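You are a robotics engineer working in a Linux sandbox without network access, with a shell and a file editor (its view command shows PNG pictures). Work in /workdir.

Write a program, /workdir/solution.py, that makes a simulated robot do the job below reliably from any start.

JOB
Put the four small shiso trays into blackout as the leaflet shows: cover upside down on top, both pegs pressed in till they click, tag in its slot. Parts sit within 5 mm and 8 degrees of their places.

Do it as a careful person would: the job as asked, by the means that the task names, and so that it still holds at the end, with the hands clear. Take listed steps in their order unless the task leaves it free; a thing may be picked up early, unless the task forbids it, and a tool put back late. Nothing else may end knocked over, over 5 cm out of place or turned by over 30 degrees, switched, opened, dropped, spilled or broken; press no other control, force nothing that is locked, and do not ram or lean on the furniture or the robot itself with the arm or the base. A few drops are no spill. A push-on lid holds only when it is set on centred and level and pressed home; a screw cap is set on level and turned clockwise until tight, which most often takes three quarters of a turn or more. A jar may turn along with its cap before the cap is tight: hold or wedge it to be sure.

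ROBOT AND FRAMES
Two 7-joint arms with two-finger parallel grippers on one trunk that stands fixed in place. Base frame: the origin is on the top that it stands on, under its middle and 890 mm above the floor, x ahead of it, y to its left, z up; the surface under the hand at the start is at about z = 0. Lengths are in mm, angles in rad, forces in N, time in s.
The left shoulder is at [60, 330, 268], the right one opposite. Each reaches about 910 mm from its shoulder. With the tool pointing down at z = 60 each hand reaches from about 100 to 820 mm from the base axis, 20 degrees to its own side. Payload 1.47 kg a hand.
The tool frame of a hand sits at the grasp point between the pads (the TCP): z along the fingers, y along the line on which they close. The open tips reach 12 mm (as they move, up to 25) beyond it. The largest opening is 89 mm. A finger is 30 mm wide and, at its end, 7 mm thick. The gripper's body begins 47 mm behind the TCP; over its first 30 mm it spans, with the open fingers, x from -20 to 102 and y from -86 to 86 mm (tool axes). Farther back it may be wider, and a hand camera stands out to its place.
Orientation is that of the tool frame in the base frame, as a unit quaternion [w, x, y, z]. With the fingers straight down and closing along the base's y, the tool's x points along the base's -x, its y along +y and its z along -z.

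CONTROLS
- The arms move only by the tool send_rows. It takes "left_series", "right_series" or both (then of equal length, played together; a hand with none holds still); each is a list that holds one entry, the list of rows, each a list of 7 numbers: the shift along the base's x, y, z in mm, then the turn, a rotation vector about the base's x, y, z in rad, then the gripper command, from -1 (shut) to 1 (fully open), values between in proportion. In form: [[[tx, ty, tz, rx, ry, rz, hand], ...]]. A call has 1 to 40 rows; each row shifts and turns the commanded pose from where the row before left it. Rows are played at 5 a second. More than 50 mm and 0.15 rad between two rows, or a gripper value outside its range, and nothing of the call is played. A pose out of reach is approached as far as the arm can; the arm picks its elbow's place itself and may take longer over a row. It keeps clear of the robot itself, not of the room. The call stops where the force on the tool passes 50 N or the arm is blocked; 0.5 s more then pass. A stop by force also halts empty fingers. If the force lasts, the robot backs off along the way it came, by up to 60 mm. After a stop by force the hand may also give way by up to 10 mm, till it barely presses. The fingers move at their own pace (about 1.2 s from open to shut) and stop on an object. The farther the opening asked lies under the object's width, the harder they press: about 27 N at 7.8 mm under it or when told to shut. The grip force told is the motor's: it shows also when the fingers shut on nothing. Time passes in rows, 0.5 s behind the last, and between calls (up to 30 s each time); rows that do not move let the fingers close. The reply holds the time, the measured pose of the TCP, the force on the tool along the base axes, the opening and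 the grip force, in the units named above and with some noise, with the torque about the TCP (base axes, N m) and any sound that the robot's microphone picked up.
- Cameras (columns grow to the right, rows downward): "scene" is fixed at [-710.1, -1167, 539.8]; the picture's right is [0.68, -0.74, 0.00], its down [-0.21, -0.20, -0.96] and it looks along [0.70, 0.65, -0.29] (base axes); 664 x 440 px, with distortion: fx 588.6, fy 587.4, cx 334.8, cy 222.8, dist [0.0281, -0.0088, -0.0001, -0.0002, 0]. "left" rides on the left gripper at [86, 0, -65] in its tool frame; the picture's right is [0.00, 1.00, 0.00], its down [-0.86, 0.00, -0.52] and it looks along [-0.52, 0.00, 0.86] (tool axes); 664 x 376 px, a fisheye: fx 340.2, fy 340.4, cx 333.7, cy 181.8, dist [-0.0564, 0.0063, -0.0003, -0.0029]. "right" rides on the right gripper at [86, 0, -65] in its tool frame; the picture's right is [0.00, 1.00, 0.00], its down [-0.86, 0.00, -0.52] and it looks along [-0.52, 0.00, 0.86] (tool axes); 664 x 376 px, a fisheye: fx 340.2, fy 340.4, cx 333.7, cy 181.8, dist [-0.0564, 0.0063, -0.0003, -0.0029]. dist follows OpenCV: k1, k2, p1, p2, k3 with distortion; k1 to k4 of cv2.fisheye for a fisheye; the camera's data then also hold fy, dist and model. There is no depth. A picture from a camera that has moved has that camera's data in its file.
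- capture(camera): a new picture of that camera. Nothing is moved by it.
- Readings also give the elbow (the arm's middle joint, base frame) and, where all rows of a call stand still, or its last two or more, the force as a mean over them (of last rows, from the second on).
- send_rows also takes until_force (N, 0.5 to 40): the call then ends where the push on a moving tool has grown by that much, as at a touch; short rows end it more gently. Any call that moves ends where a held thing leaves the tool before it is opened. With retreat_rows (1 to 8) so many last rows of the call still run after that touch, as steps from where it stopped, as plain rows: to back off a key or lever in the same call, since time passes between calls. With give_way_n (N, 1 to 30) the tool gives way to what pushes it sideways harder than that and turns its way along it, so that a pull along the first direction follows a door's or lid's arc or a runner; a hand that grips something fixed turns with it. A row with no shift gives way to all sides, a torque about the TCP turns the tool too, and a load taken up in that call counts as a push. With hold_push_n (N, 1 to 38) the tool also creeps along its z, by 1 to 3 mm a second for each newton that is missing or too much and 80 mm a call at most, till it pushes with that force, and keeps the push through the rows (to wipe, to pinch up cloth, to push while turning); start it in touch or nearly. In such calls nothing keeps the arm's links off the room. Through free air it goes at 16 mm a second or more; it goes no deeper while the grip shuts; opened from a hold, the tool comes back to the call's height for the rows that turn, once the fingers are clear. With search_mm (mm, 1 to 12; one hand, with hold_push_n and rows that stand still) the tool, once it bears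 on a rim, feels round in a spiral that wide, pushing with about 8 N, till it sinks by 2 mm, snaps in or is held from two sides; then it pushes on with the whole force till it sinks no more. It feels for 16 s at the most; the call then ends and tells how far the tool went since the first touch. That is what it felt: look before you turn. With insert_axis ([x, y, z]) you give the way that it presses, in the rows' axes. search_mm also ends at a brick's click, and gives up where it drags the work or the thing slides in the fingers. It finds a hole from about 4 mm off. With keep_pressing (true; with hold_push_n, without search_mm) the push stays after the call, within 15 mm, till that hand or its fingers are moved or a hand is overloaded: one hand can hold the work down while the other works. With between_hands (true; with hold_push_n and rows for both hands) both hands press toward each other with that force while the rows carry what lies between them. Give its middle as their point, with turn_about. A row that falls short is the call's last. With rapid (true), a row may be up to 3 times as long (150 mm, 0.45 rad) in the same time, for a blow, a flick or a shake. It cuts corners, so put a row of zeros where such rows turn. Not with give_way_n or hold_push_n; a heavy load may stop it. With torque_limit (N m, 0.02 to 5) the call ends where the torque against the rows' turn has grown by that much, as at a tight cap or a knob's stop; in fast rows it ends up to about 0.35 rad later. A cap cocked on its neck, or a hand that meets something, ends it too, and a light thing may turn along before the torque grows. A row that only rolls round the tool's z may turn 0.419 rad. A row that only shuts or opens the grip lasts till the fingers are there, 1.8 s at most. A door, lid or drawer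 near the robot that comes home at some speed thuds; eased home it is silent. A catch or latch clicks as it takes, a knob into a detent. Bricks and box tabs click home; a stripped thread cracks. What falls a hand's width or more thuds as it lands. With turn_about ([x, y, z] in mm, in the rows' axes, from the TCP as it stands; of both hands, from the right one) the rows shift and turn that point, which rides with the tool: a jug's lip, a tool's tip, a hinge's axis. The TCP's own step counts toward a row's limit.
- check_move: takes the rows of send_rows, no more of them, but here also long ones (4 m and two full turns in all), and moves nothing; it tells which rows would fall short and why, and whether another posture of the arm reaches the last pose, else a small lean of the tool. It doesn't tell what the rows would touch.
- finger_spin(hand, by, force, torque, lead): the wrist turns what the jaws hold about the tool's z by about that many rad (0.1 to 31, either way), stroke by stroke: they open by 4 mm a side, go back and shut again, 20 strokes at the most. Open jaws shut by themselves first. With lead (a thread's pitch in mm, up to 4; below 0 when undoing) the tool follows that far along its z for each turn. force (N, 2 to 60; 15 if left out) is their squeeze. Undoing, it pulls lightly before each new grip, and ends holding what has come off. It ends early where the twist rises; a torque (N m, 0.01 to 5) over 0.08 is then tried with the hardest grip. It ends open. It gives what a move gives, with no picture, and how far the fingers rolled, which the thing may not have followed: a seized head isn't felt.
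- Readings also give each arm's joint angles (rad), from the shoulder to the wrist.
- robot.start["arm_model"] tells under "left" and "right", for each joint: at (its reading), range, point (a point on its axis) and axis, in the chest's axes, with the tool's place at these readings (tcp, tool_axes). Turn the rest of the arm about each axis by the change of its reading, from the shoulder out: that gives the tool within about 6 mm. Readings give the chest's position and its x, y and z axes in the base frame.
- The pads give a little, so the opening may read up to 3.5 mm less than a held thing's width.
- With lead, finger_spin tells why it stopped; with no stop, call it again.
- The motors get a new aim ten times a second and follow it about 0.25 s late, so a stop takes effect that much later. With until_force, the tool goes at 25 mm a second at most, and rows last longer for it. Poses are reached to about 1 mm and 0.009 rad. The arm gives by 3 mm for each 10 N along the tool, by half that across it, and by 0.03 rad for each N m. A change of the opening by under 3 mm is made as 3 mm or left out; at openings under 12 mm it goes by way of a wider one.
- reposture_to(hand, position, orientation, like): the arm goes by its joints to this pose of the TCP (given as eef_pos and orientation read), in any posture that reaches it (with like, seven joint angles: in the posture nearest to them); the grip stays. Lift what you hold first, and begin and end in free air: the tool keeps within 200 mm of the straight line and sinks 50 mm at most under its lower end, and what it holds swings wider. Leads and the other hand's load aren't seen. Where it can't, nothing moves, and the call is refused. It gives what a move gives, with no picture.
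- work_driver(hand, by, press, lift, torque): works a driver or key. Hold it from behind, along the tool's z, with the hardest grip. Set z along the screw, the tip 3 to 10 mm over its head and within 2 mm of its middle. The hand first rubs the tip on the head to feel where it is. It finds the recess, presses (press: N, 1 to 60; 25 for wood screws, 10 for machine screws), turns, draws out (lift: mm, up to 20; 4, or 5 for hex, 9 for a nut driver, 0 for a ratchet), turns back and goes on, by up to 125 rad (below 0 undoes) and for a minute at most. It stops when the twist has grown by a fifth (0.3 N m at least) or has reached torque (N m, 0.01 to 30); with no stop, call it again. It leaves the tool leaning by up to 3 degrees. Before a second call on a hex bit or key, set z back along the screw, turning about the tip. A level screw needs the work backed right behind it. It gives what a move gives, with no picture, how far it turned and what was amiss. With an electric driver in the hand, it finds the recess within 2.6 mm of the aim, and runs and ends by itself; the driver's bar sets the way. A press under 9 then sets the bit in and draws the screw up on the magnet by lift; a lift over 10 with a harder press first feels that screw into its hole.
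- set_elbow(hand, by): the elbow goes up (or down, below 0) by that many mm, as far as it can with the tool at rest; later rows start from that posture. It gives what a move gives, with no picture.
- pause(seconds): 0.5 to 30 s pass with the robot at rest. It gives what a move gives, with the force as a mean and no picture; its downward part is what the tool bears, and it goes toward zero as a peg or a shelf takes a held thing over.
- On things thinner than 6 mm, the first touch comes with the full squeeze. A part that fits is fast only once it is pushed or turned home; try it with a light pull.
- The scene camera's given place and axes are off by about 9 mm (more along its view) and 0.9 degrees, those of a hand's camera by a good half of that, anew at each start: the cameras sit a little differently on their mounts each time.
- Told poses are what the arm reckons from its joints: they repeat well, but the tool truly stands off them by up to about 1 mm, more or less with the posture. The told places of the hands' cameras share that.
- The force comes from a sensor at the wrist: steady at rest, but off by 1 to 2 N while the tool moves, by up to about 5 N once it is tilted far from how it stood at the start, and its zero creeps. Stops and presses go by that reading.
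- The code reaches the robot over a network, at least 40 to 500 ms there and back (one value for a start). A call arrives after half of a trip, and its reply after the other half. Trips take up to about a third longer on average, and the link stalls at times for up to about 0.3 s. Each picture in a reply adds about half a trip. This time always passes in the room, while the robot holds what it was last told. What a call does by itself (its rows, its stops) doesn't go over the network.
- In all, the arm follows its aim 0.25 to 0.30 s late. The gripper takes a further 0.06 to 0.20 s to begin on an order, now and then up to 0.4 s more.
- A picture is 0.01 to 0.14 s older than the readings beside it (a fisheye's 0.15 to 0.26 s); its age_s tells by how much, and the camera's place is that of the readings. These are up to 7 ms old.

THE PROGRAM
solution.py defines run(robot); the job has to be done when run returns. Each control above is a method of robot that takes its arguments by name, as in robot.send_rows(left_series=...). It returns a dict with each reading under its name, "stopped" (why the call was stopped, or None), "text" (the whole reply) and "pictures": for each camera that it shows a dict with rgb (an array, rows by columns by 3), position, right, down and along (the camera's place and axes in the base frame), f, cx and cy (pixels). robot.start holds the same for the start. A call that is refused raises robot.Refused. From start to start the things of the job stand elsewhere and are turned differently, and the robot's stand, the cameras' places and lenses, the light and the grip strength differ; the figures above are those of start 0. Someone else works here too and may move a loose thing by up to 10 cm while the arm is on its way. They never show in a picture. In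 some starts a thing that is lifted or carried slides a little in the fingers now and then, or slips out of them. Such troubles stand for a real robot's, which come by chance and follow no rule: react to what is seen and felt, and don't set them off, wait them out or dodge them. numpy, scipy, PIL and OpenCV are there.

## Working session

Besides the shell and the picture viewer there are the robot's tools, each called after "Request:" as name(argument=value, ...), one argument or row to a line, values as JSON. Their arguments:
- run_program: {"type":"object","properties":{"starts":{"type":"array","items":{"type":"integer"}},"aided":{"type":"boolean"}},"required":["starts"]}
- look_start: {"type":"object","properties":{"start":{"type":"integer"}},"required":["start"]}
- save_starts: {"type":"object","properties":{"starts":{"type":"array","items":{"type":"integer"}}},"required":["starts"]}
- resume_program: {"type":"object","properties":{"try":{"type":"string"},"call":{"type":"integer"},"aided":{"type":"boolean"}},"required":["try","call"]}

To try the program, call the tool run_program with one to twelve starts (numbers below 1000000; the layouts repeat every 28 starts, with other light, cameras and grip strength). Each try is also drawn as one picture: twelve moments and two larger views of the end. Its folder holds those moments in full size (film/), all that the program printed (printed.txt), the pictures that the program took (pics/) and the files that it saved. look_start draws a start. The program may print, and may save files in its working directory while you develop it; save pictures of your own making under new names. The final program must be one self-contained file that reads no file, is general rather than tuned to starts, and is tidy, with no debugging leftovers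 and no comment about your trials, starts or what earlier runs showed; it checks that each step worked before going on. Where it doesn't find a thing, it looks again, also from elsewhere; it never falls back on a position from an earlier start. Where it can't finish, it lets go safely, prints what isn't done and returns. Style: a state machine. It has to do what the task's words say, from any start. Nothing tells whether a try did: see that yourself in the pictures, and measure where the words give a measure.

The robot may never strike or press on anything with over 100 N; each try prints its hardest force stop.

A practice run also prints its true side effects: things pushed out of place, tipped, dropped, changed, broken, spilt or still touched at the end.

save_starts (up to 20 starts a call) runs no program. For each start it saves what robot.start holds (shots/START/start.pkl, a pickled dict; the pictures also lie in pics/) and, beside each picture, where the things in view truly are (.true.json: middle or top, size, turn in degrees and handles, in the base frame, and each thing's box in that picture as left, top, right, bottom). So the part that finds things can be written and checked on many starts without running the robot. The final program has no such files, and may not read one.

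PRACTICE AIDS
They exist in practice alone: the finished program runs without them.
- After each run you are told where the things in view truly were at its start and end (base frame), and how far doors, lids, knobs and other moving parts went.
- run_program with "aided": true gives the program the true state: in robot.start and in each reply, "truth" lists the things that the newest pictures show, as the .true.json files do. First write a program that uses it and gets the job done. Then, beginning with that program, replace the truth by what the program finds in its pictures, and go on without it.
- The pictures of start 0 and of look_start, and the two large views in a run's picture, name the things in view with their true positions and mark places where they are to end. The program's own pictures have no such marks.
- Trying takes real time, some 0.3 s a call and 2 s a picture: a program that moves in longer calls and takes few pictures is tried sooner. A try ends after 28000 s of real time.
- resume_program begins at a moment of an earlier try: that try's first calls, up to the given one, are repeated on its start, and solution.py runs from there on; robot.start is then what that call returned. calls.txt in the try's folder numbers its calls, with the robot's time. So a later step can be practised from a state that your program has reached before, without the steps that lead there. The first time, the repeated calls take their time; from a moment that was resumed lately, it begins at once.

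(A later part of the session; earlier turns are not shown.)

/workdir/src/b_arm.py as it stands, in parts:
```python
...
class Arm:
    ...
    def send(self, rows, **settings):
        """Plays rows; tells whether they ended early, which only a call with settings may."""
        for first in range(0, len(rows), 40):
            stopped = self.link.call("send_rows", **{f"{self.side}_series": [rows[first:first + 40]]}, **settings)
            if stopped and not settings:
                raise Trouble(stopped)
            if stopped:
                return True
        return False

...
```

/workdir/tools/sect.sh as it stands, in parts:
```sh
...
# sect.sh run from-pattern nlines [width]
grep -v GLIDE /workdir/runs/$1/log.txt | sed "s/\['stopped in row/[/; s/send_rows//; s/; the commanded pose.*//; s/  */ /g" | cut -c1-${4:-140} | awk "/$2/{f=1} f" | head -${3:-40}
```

```bash
cd /workdir; grep -v "GLIDE\|see\|plan" runs/056_start114/log.txt | sed "s/\['stopped in row/[/; s/send_rows//; s/; the commanded pose.*//; s/  */ /g" | cut -c1-200 | head -32
```

```text
== push_part tag 1214.4
 right 6 1226.2 [200.6, 44.7, 58.9] F [-0.3, 0.3, 0.2] w 0.0 []
 right 5 1230.7 [200.0, 44.5, 36.2] F [-0.2, 0.3, 0.1] w 0.0 []
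 right 4 1236.6 [200.8, 44.3, 32.4] F [0.7, 0.3, 1.1] w 0.0 [ 2 (right hand): TOUCH']
R az 0 [ 0. 270.] [35. 29. 0.] tag [0. 0. 0.]
== push_part tag 1248.0
 right 6 1262.2 [193.1, 38.0, 58.7] F [-0.2, 0.2, 0.0] w 0.0 []
 right 5 1266.7 [193.4, 38.1, 36.1] F [-0.4, 0.1, 0.0] w 0.0 []
 right 4 1272.3 [193.7, 38.2, 32.6] F [0.2, 0.2, 0.6] w 0.0 [ 2 (right hand): TOUCH']
R az 0 [ 0. 180.] [35. 29. 0.] tag [-0. 0. -0.]
== push_part tag 1282.4
 right 6 1294.8 [185.6, 50.5, 57.6] F [0.1, 0.1, 0.1] w 0.0 []
 right 5 1299.3 [192.5, 43.6, 37.1] F [0.1, 0.3, 0.2] w 0.0 []
 right 4 1305.0 [196.2, 46.3, 31.9] F [0.1, -0.8, 1.4] w 0.0 [ 3 (right hand): TOUCH']
R az 90 [25. 90.] [35. 29. 0.] tag [3. 2. 0.]
== push_part tag 1316.9
 right 6 1329.7 [189.0, 28.8, 48.4] F [0.1, 0.0, 0.3] w 0.0 []
 right 5 1334.2 [204.0, 22.6, 32.7] F [0.0, -0.2, 0.2] w 0.0 []
 right 4 1341.0 [213.0, 44.3, 29.3] F [0.2, -0.1, 0.2] w 0.0 [ 8 (right hand): TOUCH']
R az 90 [45. 90.] [15. 42. 0.] tag [ 5. 17. -1.]
== push_part tag 1352.8
 right 6 1367.4 [205.5, 72.8, 59.5] F [0.1, 0.4, 0.2] w 0.0 []
 right 5 1371.9 [211.9, 64.2, 40.0] F [-0.1, 0.2, 0.1] w 0.0 []
 right 4 1379.2 [238.9, 83.2, 36.4] F [0.4, 0.2, 0.1] w 0.0 [ 11 (right hand): TOUCH']
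R az 90 [ 25. 180.] [36. 27. 0.] tag [26. 23. 1.]
== push_part tag 1391.0
 right 6 1409.2 [244.0, 67.2, 54.9] F [-0.1, 0.0, 0.3] w 0.0 []
 right 5 1413.7 [261.5, 67.9, 38.4] F [-0.2, -0.1, 0.4] w 0.0 []
 right 4 1419.5 [259.6, 74.6, 35.9] F [-0.4, 0.0, 0.3] w 0.0 [ 4 (right hand): TOUCH']
R az 90 [ 45. 180.] [-3. 45. 0.] tag [-2. 3. 0.]
== push_part tag 1431.7
 right 6 1443.6 [223.7, 84.1, 59.2] F [-0.5, 0.3, -0.1] w 0.0 []
```

```bash
cd /workdir; ls; wc -l src/*.py; cat tools/mk.sh
```

```text
exp.py
exp2.py
pics
runs
shots
solution.py
src
start0
tools
view
   135 src/a_head.py
   400 src/b_arm.py
   285 src/c_parts.py
   121 src/d_shapes.py
   506 src/e_eyes.py
   398 src/f_plans.py
   463 src/g_job.py
  2308 total
#!/bin/bash
# dev build: src + dev helpers + given files
cd /workdir; cat src/[a-y]_*.py tools/dev.py ${@:-exp.py} > solution.py; python3 -c "import ast;ast.parse(open('solution.py').read())"
```

```bash
cd /workdir; cat src/g_job.py
```

```text
# ---------------------------------------------------------------- the job

MOST_TRIES, MOST_TROUBLES = 9, 30
DRAG_REACH, DRAG_DEPTH, DRAGS = 60.0, 5.0, (-70, 70, 140)
ROUND_HOPS = [Z * 0] + [heading(angle * DEG) * r for r, step in ((2.3, 60), (1.2, 120), (4.4, 40), (3.2, 90)) for angle in range(0, 360, step)]
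SLOT_HOPS = [vec(x, y, 0) for y in (0, 2, -2, 4, -4) for x in (0, 1.3, -1.3, 2.6, -2.6)]
ALL_ROUND, ASLANT = range(0, 360, 45), (50, 40, 25)
# Views of the left hand, mirrored for the right one: x, y, azimuth of the camera.
OVERVIEW = [(270, 700, 180), (330, 580, 180), (350, 420, 90), (330, 180, 180), (350, 0, -90)]


class Job:
    """The state machine: each state does one step, checks it and returns the next state."""

    def __init__(self, robot):
        self.link, self.scene = Link(robot), Scene(unseen=level([0, 0, 0], 0))
        self.planner, self.eyes = Planner(self.link, self.scene), Eyes(self.link, self.scene)
        self.tries, self.fumbles, self.views = collections.Counter(), collections.Counter(), []
        self.done = set()   # the steps that were checked and found done
        self.lost = set()   # things that are not where the scene has them
        self.set_in = {}    # the pegs that wait to be pressed, with the end of the tray at which each stands
        self.part = None    # the part that is being worked on
        self.plan = None    # the plan within whose path a hand is
        self.ways = []      # the ways that were chosen for the next state
        self.grasp = None   # the tool's pose in the frame of the held part
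        self.trail = []     # poses and postures that lead back to where the held part was taken

    def run(self):
        state, troubles = self.raise_hands, 0
        while state:
            try:
                state = state()
            except (Trouble, ArithmeticError, LookupError, ValueError, cv2.error, self.link.robot.Refused) as trouble:
                print(f"{state.__name__}: {trouble}")
                troubles += 1
                if isinstance(trouble, Slipped) and self.plan and len(self.plan.arm.load):
                    self.note_drop()
                if state == self.give_up:
                    return
                state = self.give_up if troubles > MOST_TROUBLES else self.choose if isinstance(trouble, Moved) else self.recover

    # ------------------------------------------------------------ states

    def raise_hands(self):
        for arm in self.planner.arms:
            arm.move(at_height(arm.pose, max(arm.pose[0][2], 360)))
        return self.survey

    def survey(self):
        """Looks over the whole top with both hands, from other sides too if need be, and finds the large things."""
        for attempt in range(3):
            self.views += self.overview(attempt)
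            missing = self.eyes.survey(self.views)
            if not missing:
                break
        if set(missing) & {"board", *PARTS}:
            print("Not found:", ", ".join(missing))
            return self.give_up
        del self.scene["unseen"]
        self.scene["tag"] = self.scene.holder()
        return self.calibrate

    def calibrate(self):
        """Each hand sees the same thing from near by and from several sides, which shows how its camera sits."""
        for arm in self.planner.arms:
            distances = {name: np.linalg.norm((self.scene[name][0] - arm.chain.base)[:2]) for name in ("tray", *SEATS, "cover")}
            name = min(distances, key=lambda name: abs(distances[name] - 350) - 150 * (name == "tray"))
            for azimuth in (0, 120, 240):
                self.views += self.shoot([arm], self.scene[name][0], 240, range(azimuth, azimuth + 80, 25), (12, 25, 0))
        self.eyes.calibrate(self.views)
        self.lost |= set(self.eyes.discover(PEGS, self.views))
        self.done.add("survey")
        return self.choose

    def choose(self):
        """The first step of the leaflet that is not done; before that, what is missed has to be found."""
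        steps = [("survey", self.calibrate if "tag" in self.scene else self.survey)] + [(colour, self.seat_pot) for colour in SEATS]
        steps += [("pots", self.check_pots), ("cover", self.lay_cover)]
        steps += [(name, self.press_peg) for name in self.set_in] + [(name, self.place_peg) for name in PEGS]
        steps += [("tag", self.place_tag), ("all", self.check_all)]
        steps = [(name, self.find_again) for name in PARTS if name in self.lost] + [step for step in steps if step[0] not in self.done]
        if not steps:
            return self.finish
        self.part, state = steps[0]
        self.tries[steps[0]] += 1
        return state if self.tries[steps[0]] <= MOST_TRIES else self.give_up

    def find_again(self):
        """Seeks a missed part from above its last place and from all round that, then all over the top."""
        name, eyes, views = self.part, self.eyes, []
        place, attempt = at_height(self.scene.get(name, self.scene.rack(1)), BOARD_TOP + 15)[0], self.tries[name, self.find_again]
        sides = [([attempt * 25 + k * 144 + a for a in (0, 20, -20)], (45, 30, 15)) for k in range(5)]
        if name == "cover":
            self.scene["unseen"] = level([0, 0, 0], 0)
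        for azimuths, slants in [(ALL_ROUND, (0, 13, 25)), *sides]:
            views += self.shoot(self.planner.arms, place, 500 if name == "cover" else 300, azimuths, slants)
            seen = eyes.search(name, views, place[:2], (260, 260))
            if merit(seen) > GOOD and (name != "cover" or len(views) > 2):
                break
        else:
            if merit(seen) < FAIR[kind(name)]:
                seen = eyes.search(name, views + self.overview(attempt))
        if eyes.accept(name, seen):
            self.lost.discard(name)
            self.scene.pop("unseen", None)
        return self.choose

    def seat_pot(self):
        colour = self.part
        if self.scene.seated(colour):
            return self.judge(True)
        plan = self.enter(self.planner.pot(colour))
        arm, path = plan.arm, self.take(plan)
        self.carry(path[2], step=25)
        self.carry(*path[3:5])
        target = self.aim(plan, 5, "tray")
        self.carry(shifted(target, Z * 13), step=20, within=0.5)
        arm.feel(shifted(target, -Z * 3), 3, step=2)
        self.scene[colour] = compose(arm.pose, inverse(self.grasp))
        self.release()
        self.look(arm, "tray", colour)
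        return self.judge(self.scene.seated(colour))

    def check_pots(self):
        self.examine("tray", *SEATS)
        self.done -= {colour for colour in SEATS if colour in self.lost or not self.scene.seated(colour)}
        return self.judge(self.done >= set(SEATS))

    def lay_cover(self):
        if self.scene.covered(DRAG_REACH):
            return self.judge(True)
        lay_downs = self.planner.lay_downs()
        plans = self.planner.cover(lay_downs)
        self.ways = self.planner.cover_shift(lay_downs) if not plans and stands(self.scene["cover"]) else []
        if self.ways:
            return self.shift_cover
        plan = self.enter(plans or self.planner.cover(lay_downs, DRAGS))
        arm, path, (flip,) = plan.arm, self.take(plan), plan.choice.arguments
        self.carry(*path[2:RAISED + 1], step=20, angle=0.08)
        self.carry(*path[RAISED + 1:TRIPPED], step=25, angle=0.1)
        lift = Z * self.gauge_hang(arm, path[TRIPPED])
        self.carry(shifted(path[TRIPPED], lift))
        self.trail = []
        arm.move(*(shifted(pose, lift) for pose in path[TRIPPED + 1:-2]), between(path[-3], path[-2], 0.75), step=15, angle=0.06)
        arm.feel(shifted(path[-2], -Z * 3), 4, step=2)
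        self.scene["cover"] = compose(arm.pose, inverse(ear_grasp(flip.last_tilt - 90 * DEG, flip.sign, flip.reach)))
        self.release()
        self.examine("cover")
        self.examine("cover", "tray", slants=ASLANT)
        self.examine("cover", "tray")
        return self.judge(self.scene.covered(DRAG_REACH))

    def shift_cover(self):
        plan = self.enter(self.ways)
        arm, path = plan.arm, self.take(plan)
        self.carry(*path[2:5], step=20, angle=0.08)
        self.carry(shifted(path[5], Z * 15), step=15)
        arm.feel(shifted(path[5], -Z * 3), 4, step=2)
        self.scene["cover"] = compose(path[5], inverse(self.grasp))
        self.release()
        self.examine("cover")
        return self.choose

    def place_peg(self):
        scene, loose = self.scene, [name for name in PEGS if name not in self.done]
        holes, racks = ([(name, functools.partial(place, end)) for name in loose for end in (1, -1) if scene.peg_in(place(end)) in (None, name)]
                        for place in (scene.hole, scene.rack))
        return self.stand_up(holes, self.peg_to_tray, racks, self.peg_to_rack)

    def place_tag(self):
        if self.scene.tagged():
            return self.judge(True)
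        return self.stand_up([("tag", self.scene.slot)], self.insert_tag, [("tag", self.scene.holder)], self.insert_tag)

    def stand_up(self, goals, to_goal, rests, to_rest):
        """Chooses how a small part gets to its goal: straight, or by way of another spot or of the place in which it is kept.

        Goals and rests are pairs (part, function that gives the pose); of standing parts, the one that is harder to place goes first."""
        scene, planner = self.scene, self.planner
        direct = [(name, pairs) for name, goal in goals if (pairs := planner.upright(name, goal))]
        direct.sort(key=lambda way: -cost_of(way[1][0]) if stands(scene[way[0]]) else cost_of(way[1][0]))
        detours = [([(name, goal) for name, goal in goals if scene.ledge(name) > 0 or self.fumbles[name] > 1], planner.push, self.push_part)]
        if not direct or not stands(scene[direct[0][0]]) and cost_of(direct[0][1][0]) > EASY:
            detours += [(goals, planner.shift, self.shift_part), (rests, planner.upright, to_rest), (rests, planner.shift, self.shift_part)]
            detours += [(goals, planner.push, self.push_part)] * (not direct)
        for places, ways, state in detours:
            for self.part, place in places:
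                self.ways = [] if self.part in PEGS and stands(scene[self.part]) else ways(self.part, place)
                if self.ways:
                    return state
        if not direct:
            raise Unreachable(f"no way to take {self.part}")
        self.part, self.ways = direct[0]
        return to_goal

    def push_part(self):
        """Sets the shut fingers' tips on the top behind a small part and slides them along."""
        plan = self.enter(self.ways)
        arm, path = plan.arm, self.approach(plan)
        if not arm.feel(shifted(path[1], Z * 2), 5, step=5):
            arm.send(arm.still(6), hold_push_n=2.5, insert_axis=[0, 0, -1])
            gap = arm.pose[0][2] - path[1][0][2] + 0.5
            lift = Z * gap * (gap > -4)
            arm.move(shifted(path[1], lift), within=0.5)
            arm.feel(shifted(path[2], lift), 4, step=4)
            self.scene[self.part] = self.scene.resting(self.part, shifted(self.scene[self.part], arm.pose[0] - path[1][0]))
        self.fumbles[self.part] = 0
        self.release()
        self.examine(self.part)
        return self.choose

    def shift_part(self):
        place = self.fetch()
        self.carry(shifted(place.path[1], Z * 12), step=20)
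        place.arm.feel(shifted(place.path[1], -Z * 4), 3, step=2)
        self.scene[self.part] = compose(place.path[1], inverse(self.grasp))
        self.release()
        self.look(place.arm, self.part)
        return self.choose

    def peg_to_rack(self):
        place = self.fetch()
        self.seek(shifted(self.aim(place, 1, "board"), Z * (SHANK_LENGTH - PEG_PROUD)), SHANK_LENGTH - 2, ROUND_HOPS)
        self.release()
        self.look(place.arm, self.part)
        return self.choose

    def peg_to_tray(self):
        """Puts the peg's point into the cover's hole, draws that over the tray's hole and lets the peg in."""
        name, place = self.part, self.fetch()
        end = min((1, -1), key=lambda end: np.linalg.norm(self.scene.hole(end)[0] - place.path[1][0]))
        rim = shifted(self.aim(place, 1, "cover", "tray"), Z * (SHANK_LENGTH - EAR_THICK - PEG_PROUD))
        if not self.scene.covered(DRAG_REACH):
            self.done -= set() if self.done & set(PEGS) else {"cover"}
            raise Trouble("the cover is out of place")
        offset = self.scene.cover_hole(end) - self.scene.hole(end)[0]
        hop = self.seek(shifted(rim, offset + Z * EAR_THICK), DRAG_DEPTH + np.clip(offset[2], 0, 4), ROUND_HOPS)
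        rim, bulge = shifted(rim, hop / 2), self.scene.hole(end)[1][:, 0] * (offset @ offset) / (16 * HOLE)
        drawn = at_height(rim, max(rim[0][2] + 1.5, place.arm.pose[0][2]))
        place.arm.move(shifted(between(place.arm.pose, drawn, 0.5), bulge), drawn, step=5)
        self.seek(rim, 7.5, ROUND_HOPS)
        self.set_in[name] = end
        self.release()
        self.look(place.arm, "cover", "tray", name)
        return self.choose

    def press_peg(self):
        name, end = self.part, self.set_in.pop(self.part)
        if self.scene.peg_in(self.scene.hole(end)) != name or self.scene.misfit(end) > 7:
            return self.choose
        plan = self.enter(self.planner.press(name, end))
        arm, home = plan.arm, plan.path[1]
        arm.move(shifted(home, Z * 18), step=20, within=0.5)
        touched = arm.feel(shifted(home, -Z * 3), 3, step=1.5)
        proud = arm.pose[0][2] - home[0][2]
        if touched and (proud < 2.5 or proud < 11 and arm.press(24)):
            self.done.add(name)
            self.scene[name] = self.scene.hole(end)
        self.release()
        self.look(arm, "cover", "tray", name)
        return self.choose

    def insert_tag(self):
        """Lets the tag into the tray's slot, or into its holder on the way there."""
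        place = self.fetch()
        arm, home = place.arm, self.aim(place, 1, "tray", "board")
        self.seek(shifted(home, Z * STEM_LENGTH), STEM_LENGTH + 1, [self.scene["tag"][1] @ hop for hop in SLOT_HOPS])
        if arm.pose[0][2] > home[0][2] + 2:
            arm.feel(at_height(arm.pose, home[0][2] - 1), 8, step=1.5)
        self.scene["tag"] = self.scene.resting("tag", self.scene["tag"])
        self.release()
        self.look(arm, "tray", "tag")
        return self.judge(self.scene.tagged())

    def check_all(self):
        scene = self.scene
        self.examine("cover", "tray", *PEGS, slants=ASLANT)
        in_place = {scene.peg_in(scene.hole(1)), scene.peg_in(scene.hole(-1)), scene.tagged() and "tag"} - self.lost
        self.done -= {*PEGS, "tag"} - in_place
        return self.judge(scene.covered(5) and self.done >= {"tag", *PEGS})

    def recover(self):
        """Puts back what is held, draws the hand away and looks for the part again."""
        self.let_go()
        if "survey" in self.done and self.part not in self.lost:
            self.examine(self.part if self.part in self.scene else "tray")
        return self.choose

    def finish(self):
        for arm in self.planner.arms:
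            self.park(arm)
        print("The blackout set is complete.")

    def give_up(self):
        print("Not done:", ", ".join(name for name in (*SEATS, "cover", *PEGS, "tag") if name not in self.done) or "the last check")
        self.let_go()

    # ------------------------------------------------------------ moves that the states share

    def judge(self, worked):
        if worked and self.part not in self.lost:
            self.done.add(self.part)
        return self.choose

    def note_drop(self):
        """The part that left the fingers is to be sought under the hand."""
        pose = compose(self.plan.arm.pose, inverse(self.grasp))
        self.scene[self.part] = pose if kind(self.part) in SMALL else self.scene.resting(self.part, pose)
        self.lost.add(self.part)
        self.trail = []

    def park(self, arm):
        arm.reposture(PARKED, self.scene.obstacles())

    def enter(self, plans):
        """Parks the other arm and brings a hand to the beginning of the first plan that it can get to."""
        for plan in plans[:5]:
            arm = plan.arm
            try:
                if not self.trail:
                    self.plan = None
                    self.park(arm.other)
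                    if abs(arm.asked - plan.opening) > 3:
                        arm.grip(plan.opening)
                arm.reposture(plan.entry, self.scene.obstacles(*([self.part] if self.trail else [])))
                arm.move(plan.path[0])
            except Unreachable as reason:
                print(reason)
                continue
            self.plan = plan
            return plan
        raise Unreachable(f"no clear way for {self.part}")

    def shoot(self, arms, target, distance, azimuths, slants):
        """A list with a view of a point, or an empty one if no hand gets there."""
        plans = self.planner.view(arms, target, distance, azimuths, slants)
        return [self.eyes.picture(self.enter(plans).arm)] if plans else []

    def overview(self, attempt):
        """Views that cover the top, from other sides at each attempt."""
        return [view for arm, side in zip(self.planner.arms, (1, -1)) for x, y, azimuth in OVERVIEW
                for view in self.shoot([arm], vec(x, y * side, 0), 470, [azimuth * side + attempt * 70 + a for a in (0, 20, -20)], (0, 10))]

    def look(self, arm, *names):
        """Brings the scene up to date from where a hand is; tells whether all in view is about where it was."""
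        before = dict(self.scene)
        missed = self.eyes.review(arm, names, self.part if self.trail else None)
        self.lost |= (missed & set(PARTS)) - ({"tray", *SEATS} if self.scene.covered(DRAG_REACH) else set())
        self.scene.update({colour: self.scene.seat(colour) for colour in SEATS if colour in self.done and colour not in names})
        return not self.lost & set(names) and all(np.linalg.norm(self.scene[name][0] - before[name][0]) < 20 for name in before)

    def examine(self, *names, slants=(0, 13, 25)):
        """Looks at things from above the first of them."""
        self.look(self.enter(self.planner.view(self.planner.arms, self.scene[names[0]][0], 330, ALL_ROUND, slants)).arm, *names)

    def approach(self, plan):
        """Looks at the part once more and brings the fingers close over it; returns the path as it then is."""
        if not self.look(plan.arm, *["board"] * (self.part == "tag"), self.part):
            raise Moved("something is not where it was")
        path = plan.renewed()
        near = between(path[1], path[0], 25 / READY)
        plan.arm.move(path[0])
        if plan.arm.feel(near, 6, step=5):
            self.lost.add(self.part)
            raise Trouble(f"the fingers met something above {self.part}")
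        plan.arm.move(near, within=0.5)
        return path

    def take(self, plan):
        """Grips the part; returns the path on which it is to go."""
        arm, path = plan.arm, self.approach(plan)
        width = plan.opening - PLAY[kind(self.part)]
        blocked = arm.feel(path[1], 5, step=5) and arm.miss(path[1]) > 3
        if blocked or not max(1.2, (HEAD_WIDTH if self.part in PEGS else width) - 3.5) < arm.grip(0) < width + 3.5:
            self.lost.add(self.part)
            self.fumbles[self.part] += 1
            raise Trouble(f"the fingers {'met something above' if blocked else 'missed'} {self.part}, {arm.opening:.0f} mm apart")
        self.grasp = compose(inverse(self.scene[self.part]), path[1])
        arm.load = placed(LOADS[kind(self.part)], inverse(self.grasp))
        self.trail = [path[1]]
        return path

    def carry(self, *poses, **pace):
        self.plan.arm.move(*poses, **pace)
        self.trail += poses

    def fetch(self):
        """Takes a small part and brings it over its goal; returns the plan for setting it down."""
        pick = self.enter(list(dict.fromkeys(pick for pick, _ in self.ways)))
        self.carry(self.take(pick)[2], step=15)
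        self.trail.append(pick.arm.posture)
        place = self.enter([place for first, place in self.ways if first is pick])
        self.trail.append(place.path[0])
        return place

    def watch(self, arm, *names):
        """Looks at how the held part lies in the hand, and at the named things."""
        self.scene[self.part] = compose(arm.pose, inverse(self.grasp))
        self.look(arm, *names)
        self.grasp = compose(inverse(self.scene[self.part]), arm.pose)

    def aim(self, plan, index, *names):
        """Looks at the held part and its goal; returns the pose of that index, corrected for how the part lies in the hand."""
        planned = self.grasp
        self.watch(plan.arm, *names)
        target = compose(compose(plan.choice()[index], inverse(planned)), self.grasp)
        if apart(target, plan.path[index]) > 30 or self.lost & set(names):
            raise Trouble(f"{self.part} or its goal has moved")
        return target

    def seek(self, rim, depth, hops):
        """Lets the held part into a hole, `depth` below the pose in which its end is level with the rim.

        Where it bears on the rim it tries beside that; returns the hop that let it in."""
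        arm = self.plan.arm
        if arm.pose[0][2] > rim[0][2] + 20:
            self.carry(shifted(rim, Z * 12), step=20)
            if arm.feel(shifted(rim, Z * 2), 3, step=3):
                rim = at_height(rim, arm.pose[0][2])
        for hop in hops:
            arm.move(shifted(rim, hop + Z * 1.5), within=0.6)
            arm.feel(shifted(rim, hop - Z * depth), 5, step=1.5)
            if arm.pose[0][2] < rim[0][2] - min(depth / 2, 4):
                self.scene[self.part] = compose(arm.pose, inverse(self.grasp))
                return hop
            arm.move(shifted(rim, hop + Z * 1.5))
        raise Trouble(f"{self.part} does not find its hole")

    def gauge_hang(self, arm, trip):
        """Touches the top with the hanging cover's lower ear; tells by how much the hand has to stay above its plan."""
        if not arm.feel(shifted(trip, -Z * 52), 3, step=5):
            raise Trouble("the cover does not reach the top")
        gaps = arm.pose[0][2] - trip[0][2] + (self.scene["tray"][0][2] - TRIP_OVERLAP - vec(BOARD_TOP, 0)) - 1.2
        return float(np.clip(min(gaps, key=abs), -4, 4))

    def release(self):
        arm, self.trail = self.plan.arm, []
        arm.load = NO_LOAD
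        arm.grip(self.plan.opening)
        arm.move(shifted(arm.pose, self.plan.retreat), step=25)

    def let_go(self):
        """Takes a held part back the way it came, then opens the hand and lifts it."""
        if not self.plan:
            return
        arm = self.plan.arm
        while self.trail:
            station = self.trail.pop()
            if not self.trail:
                arm.feel(station, 4, step=5)
                self.scene[self.part] = compose(arm.pose, inverse(self.grasp))
            elif isinstance(station, np.ndarray):
                arm.reposture(station, self.scene.obstacles(self.part))
            else:
                arm.move(station, step=25, angle=0.1)
        self.release()
        self.plan = None


def run(robot):
    Job(robot).run()
```

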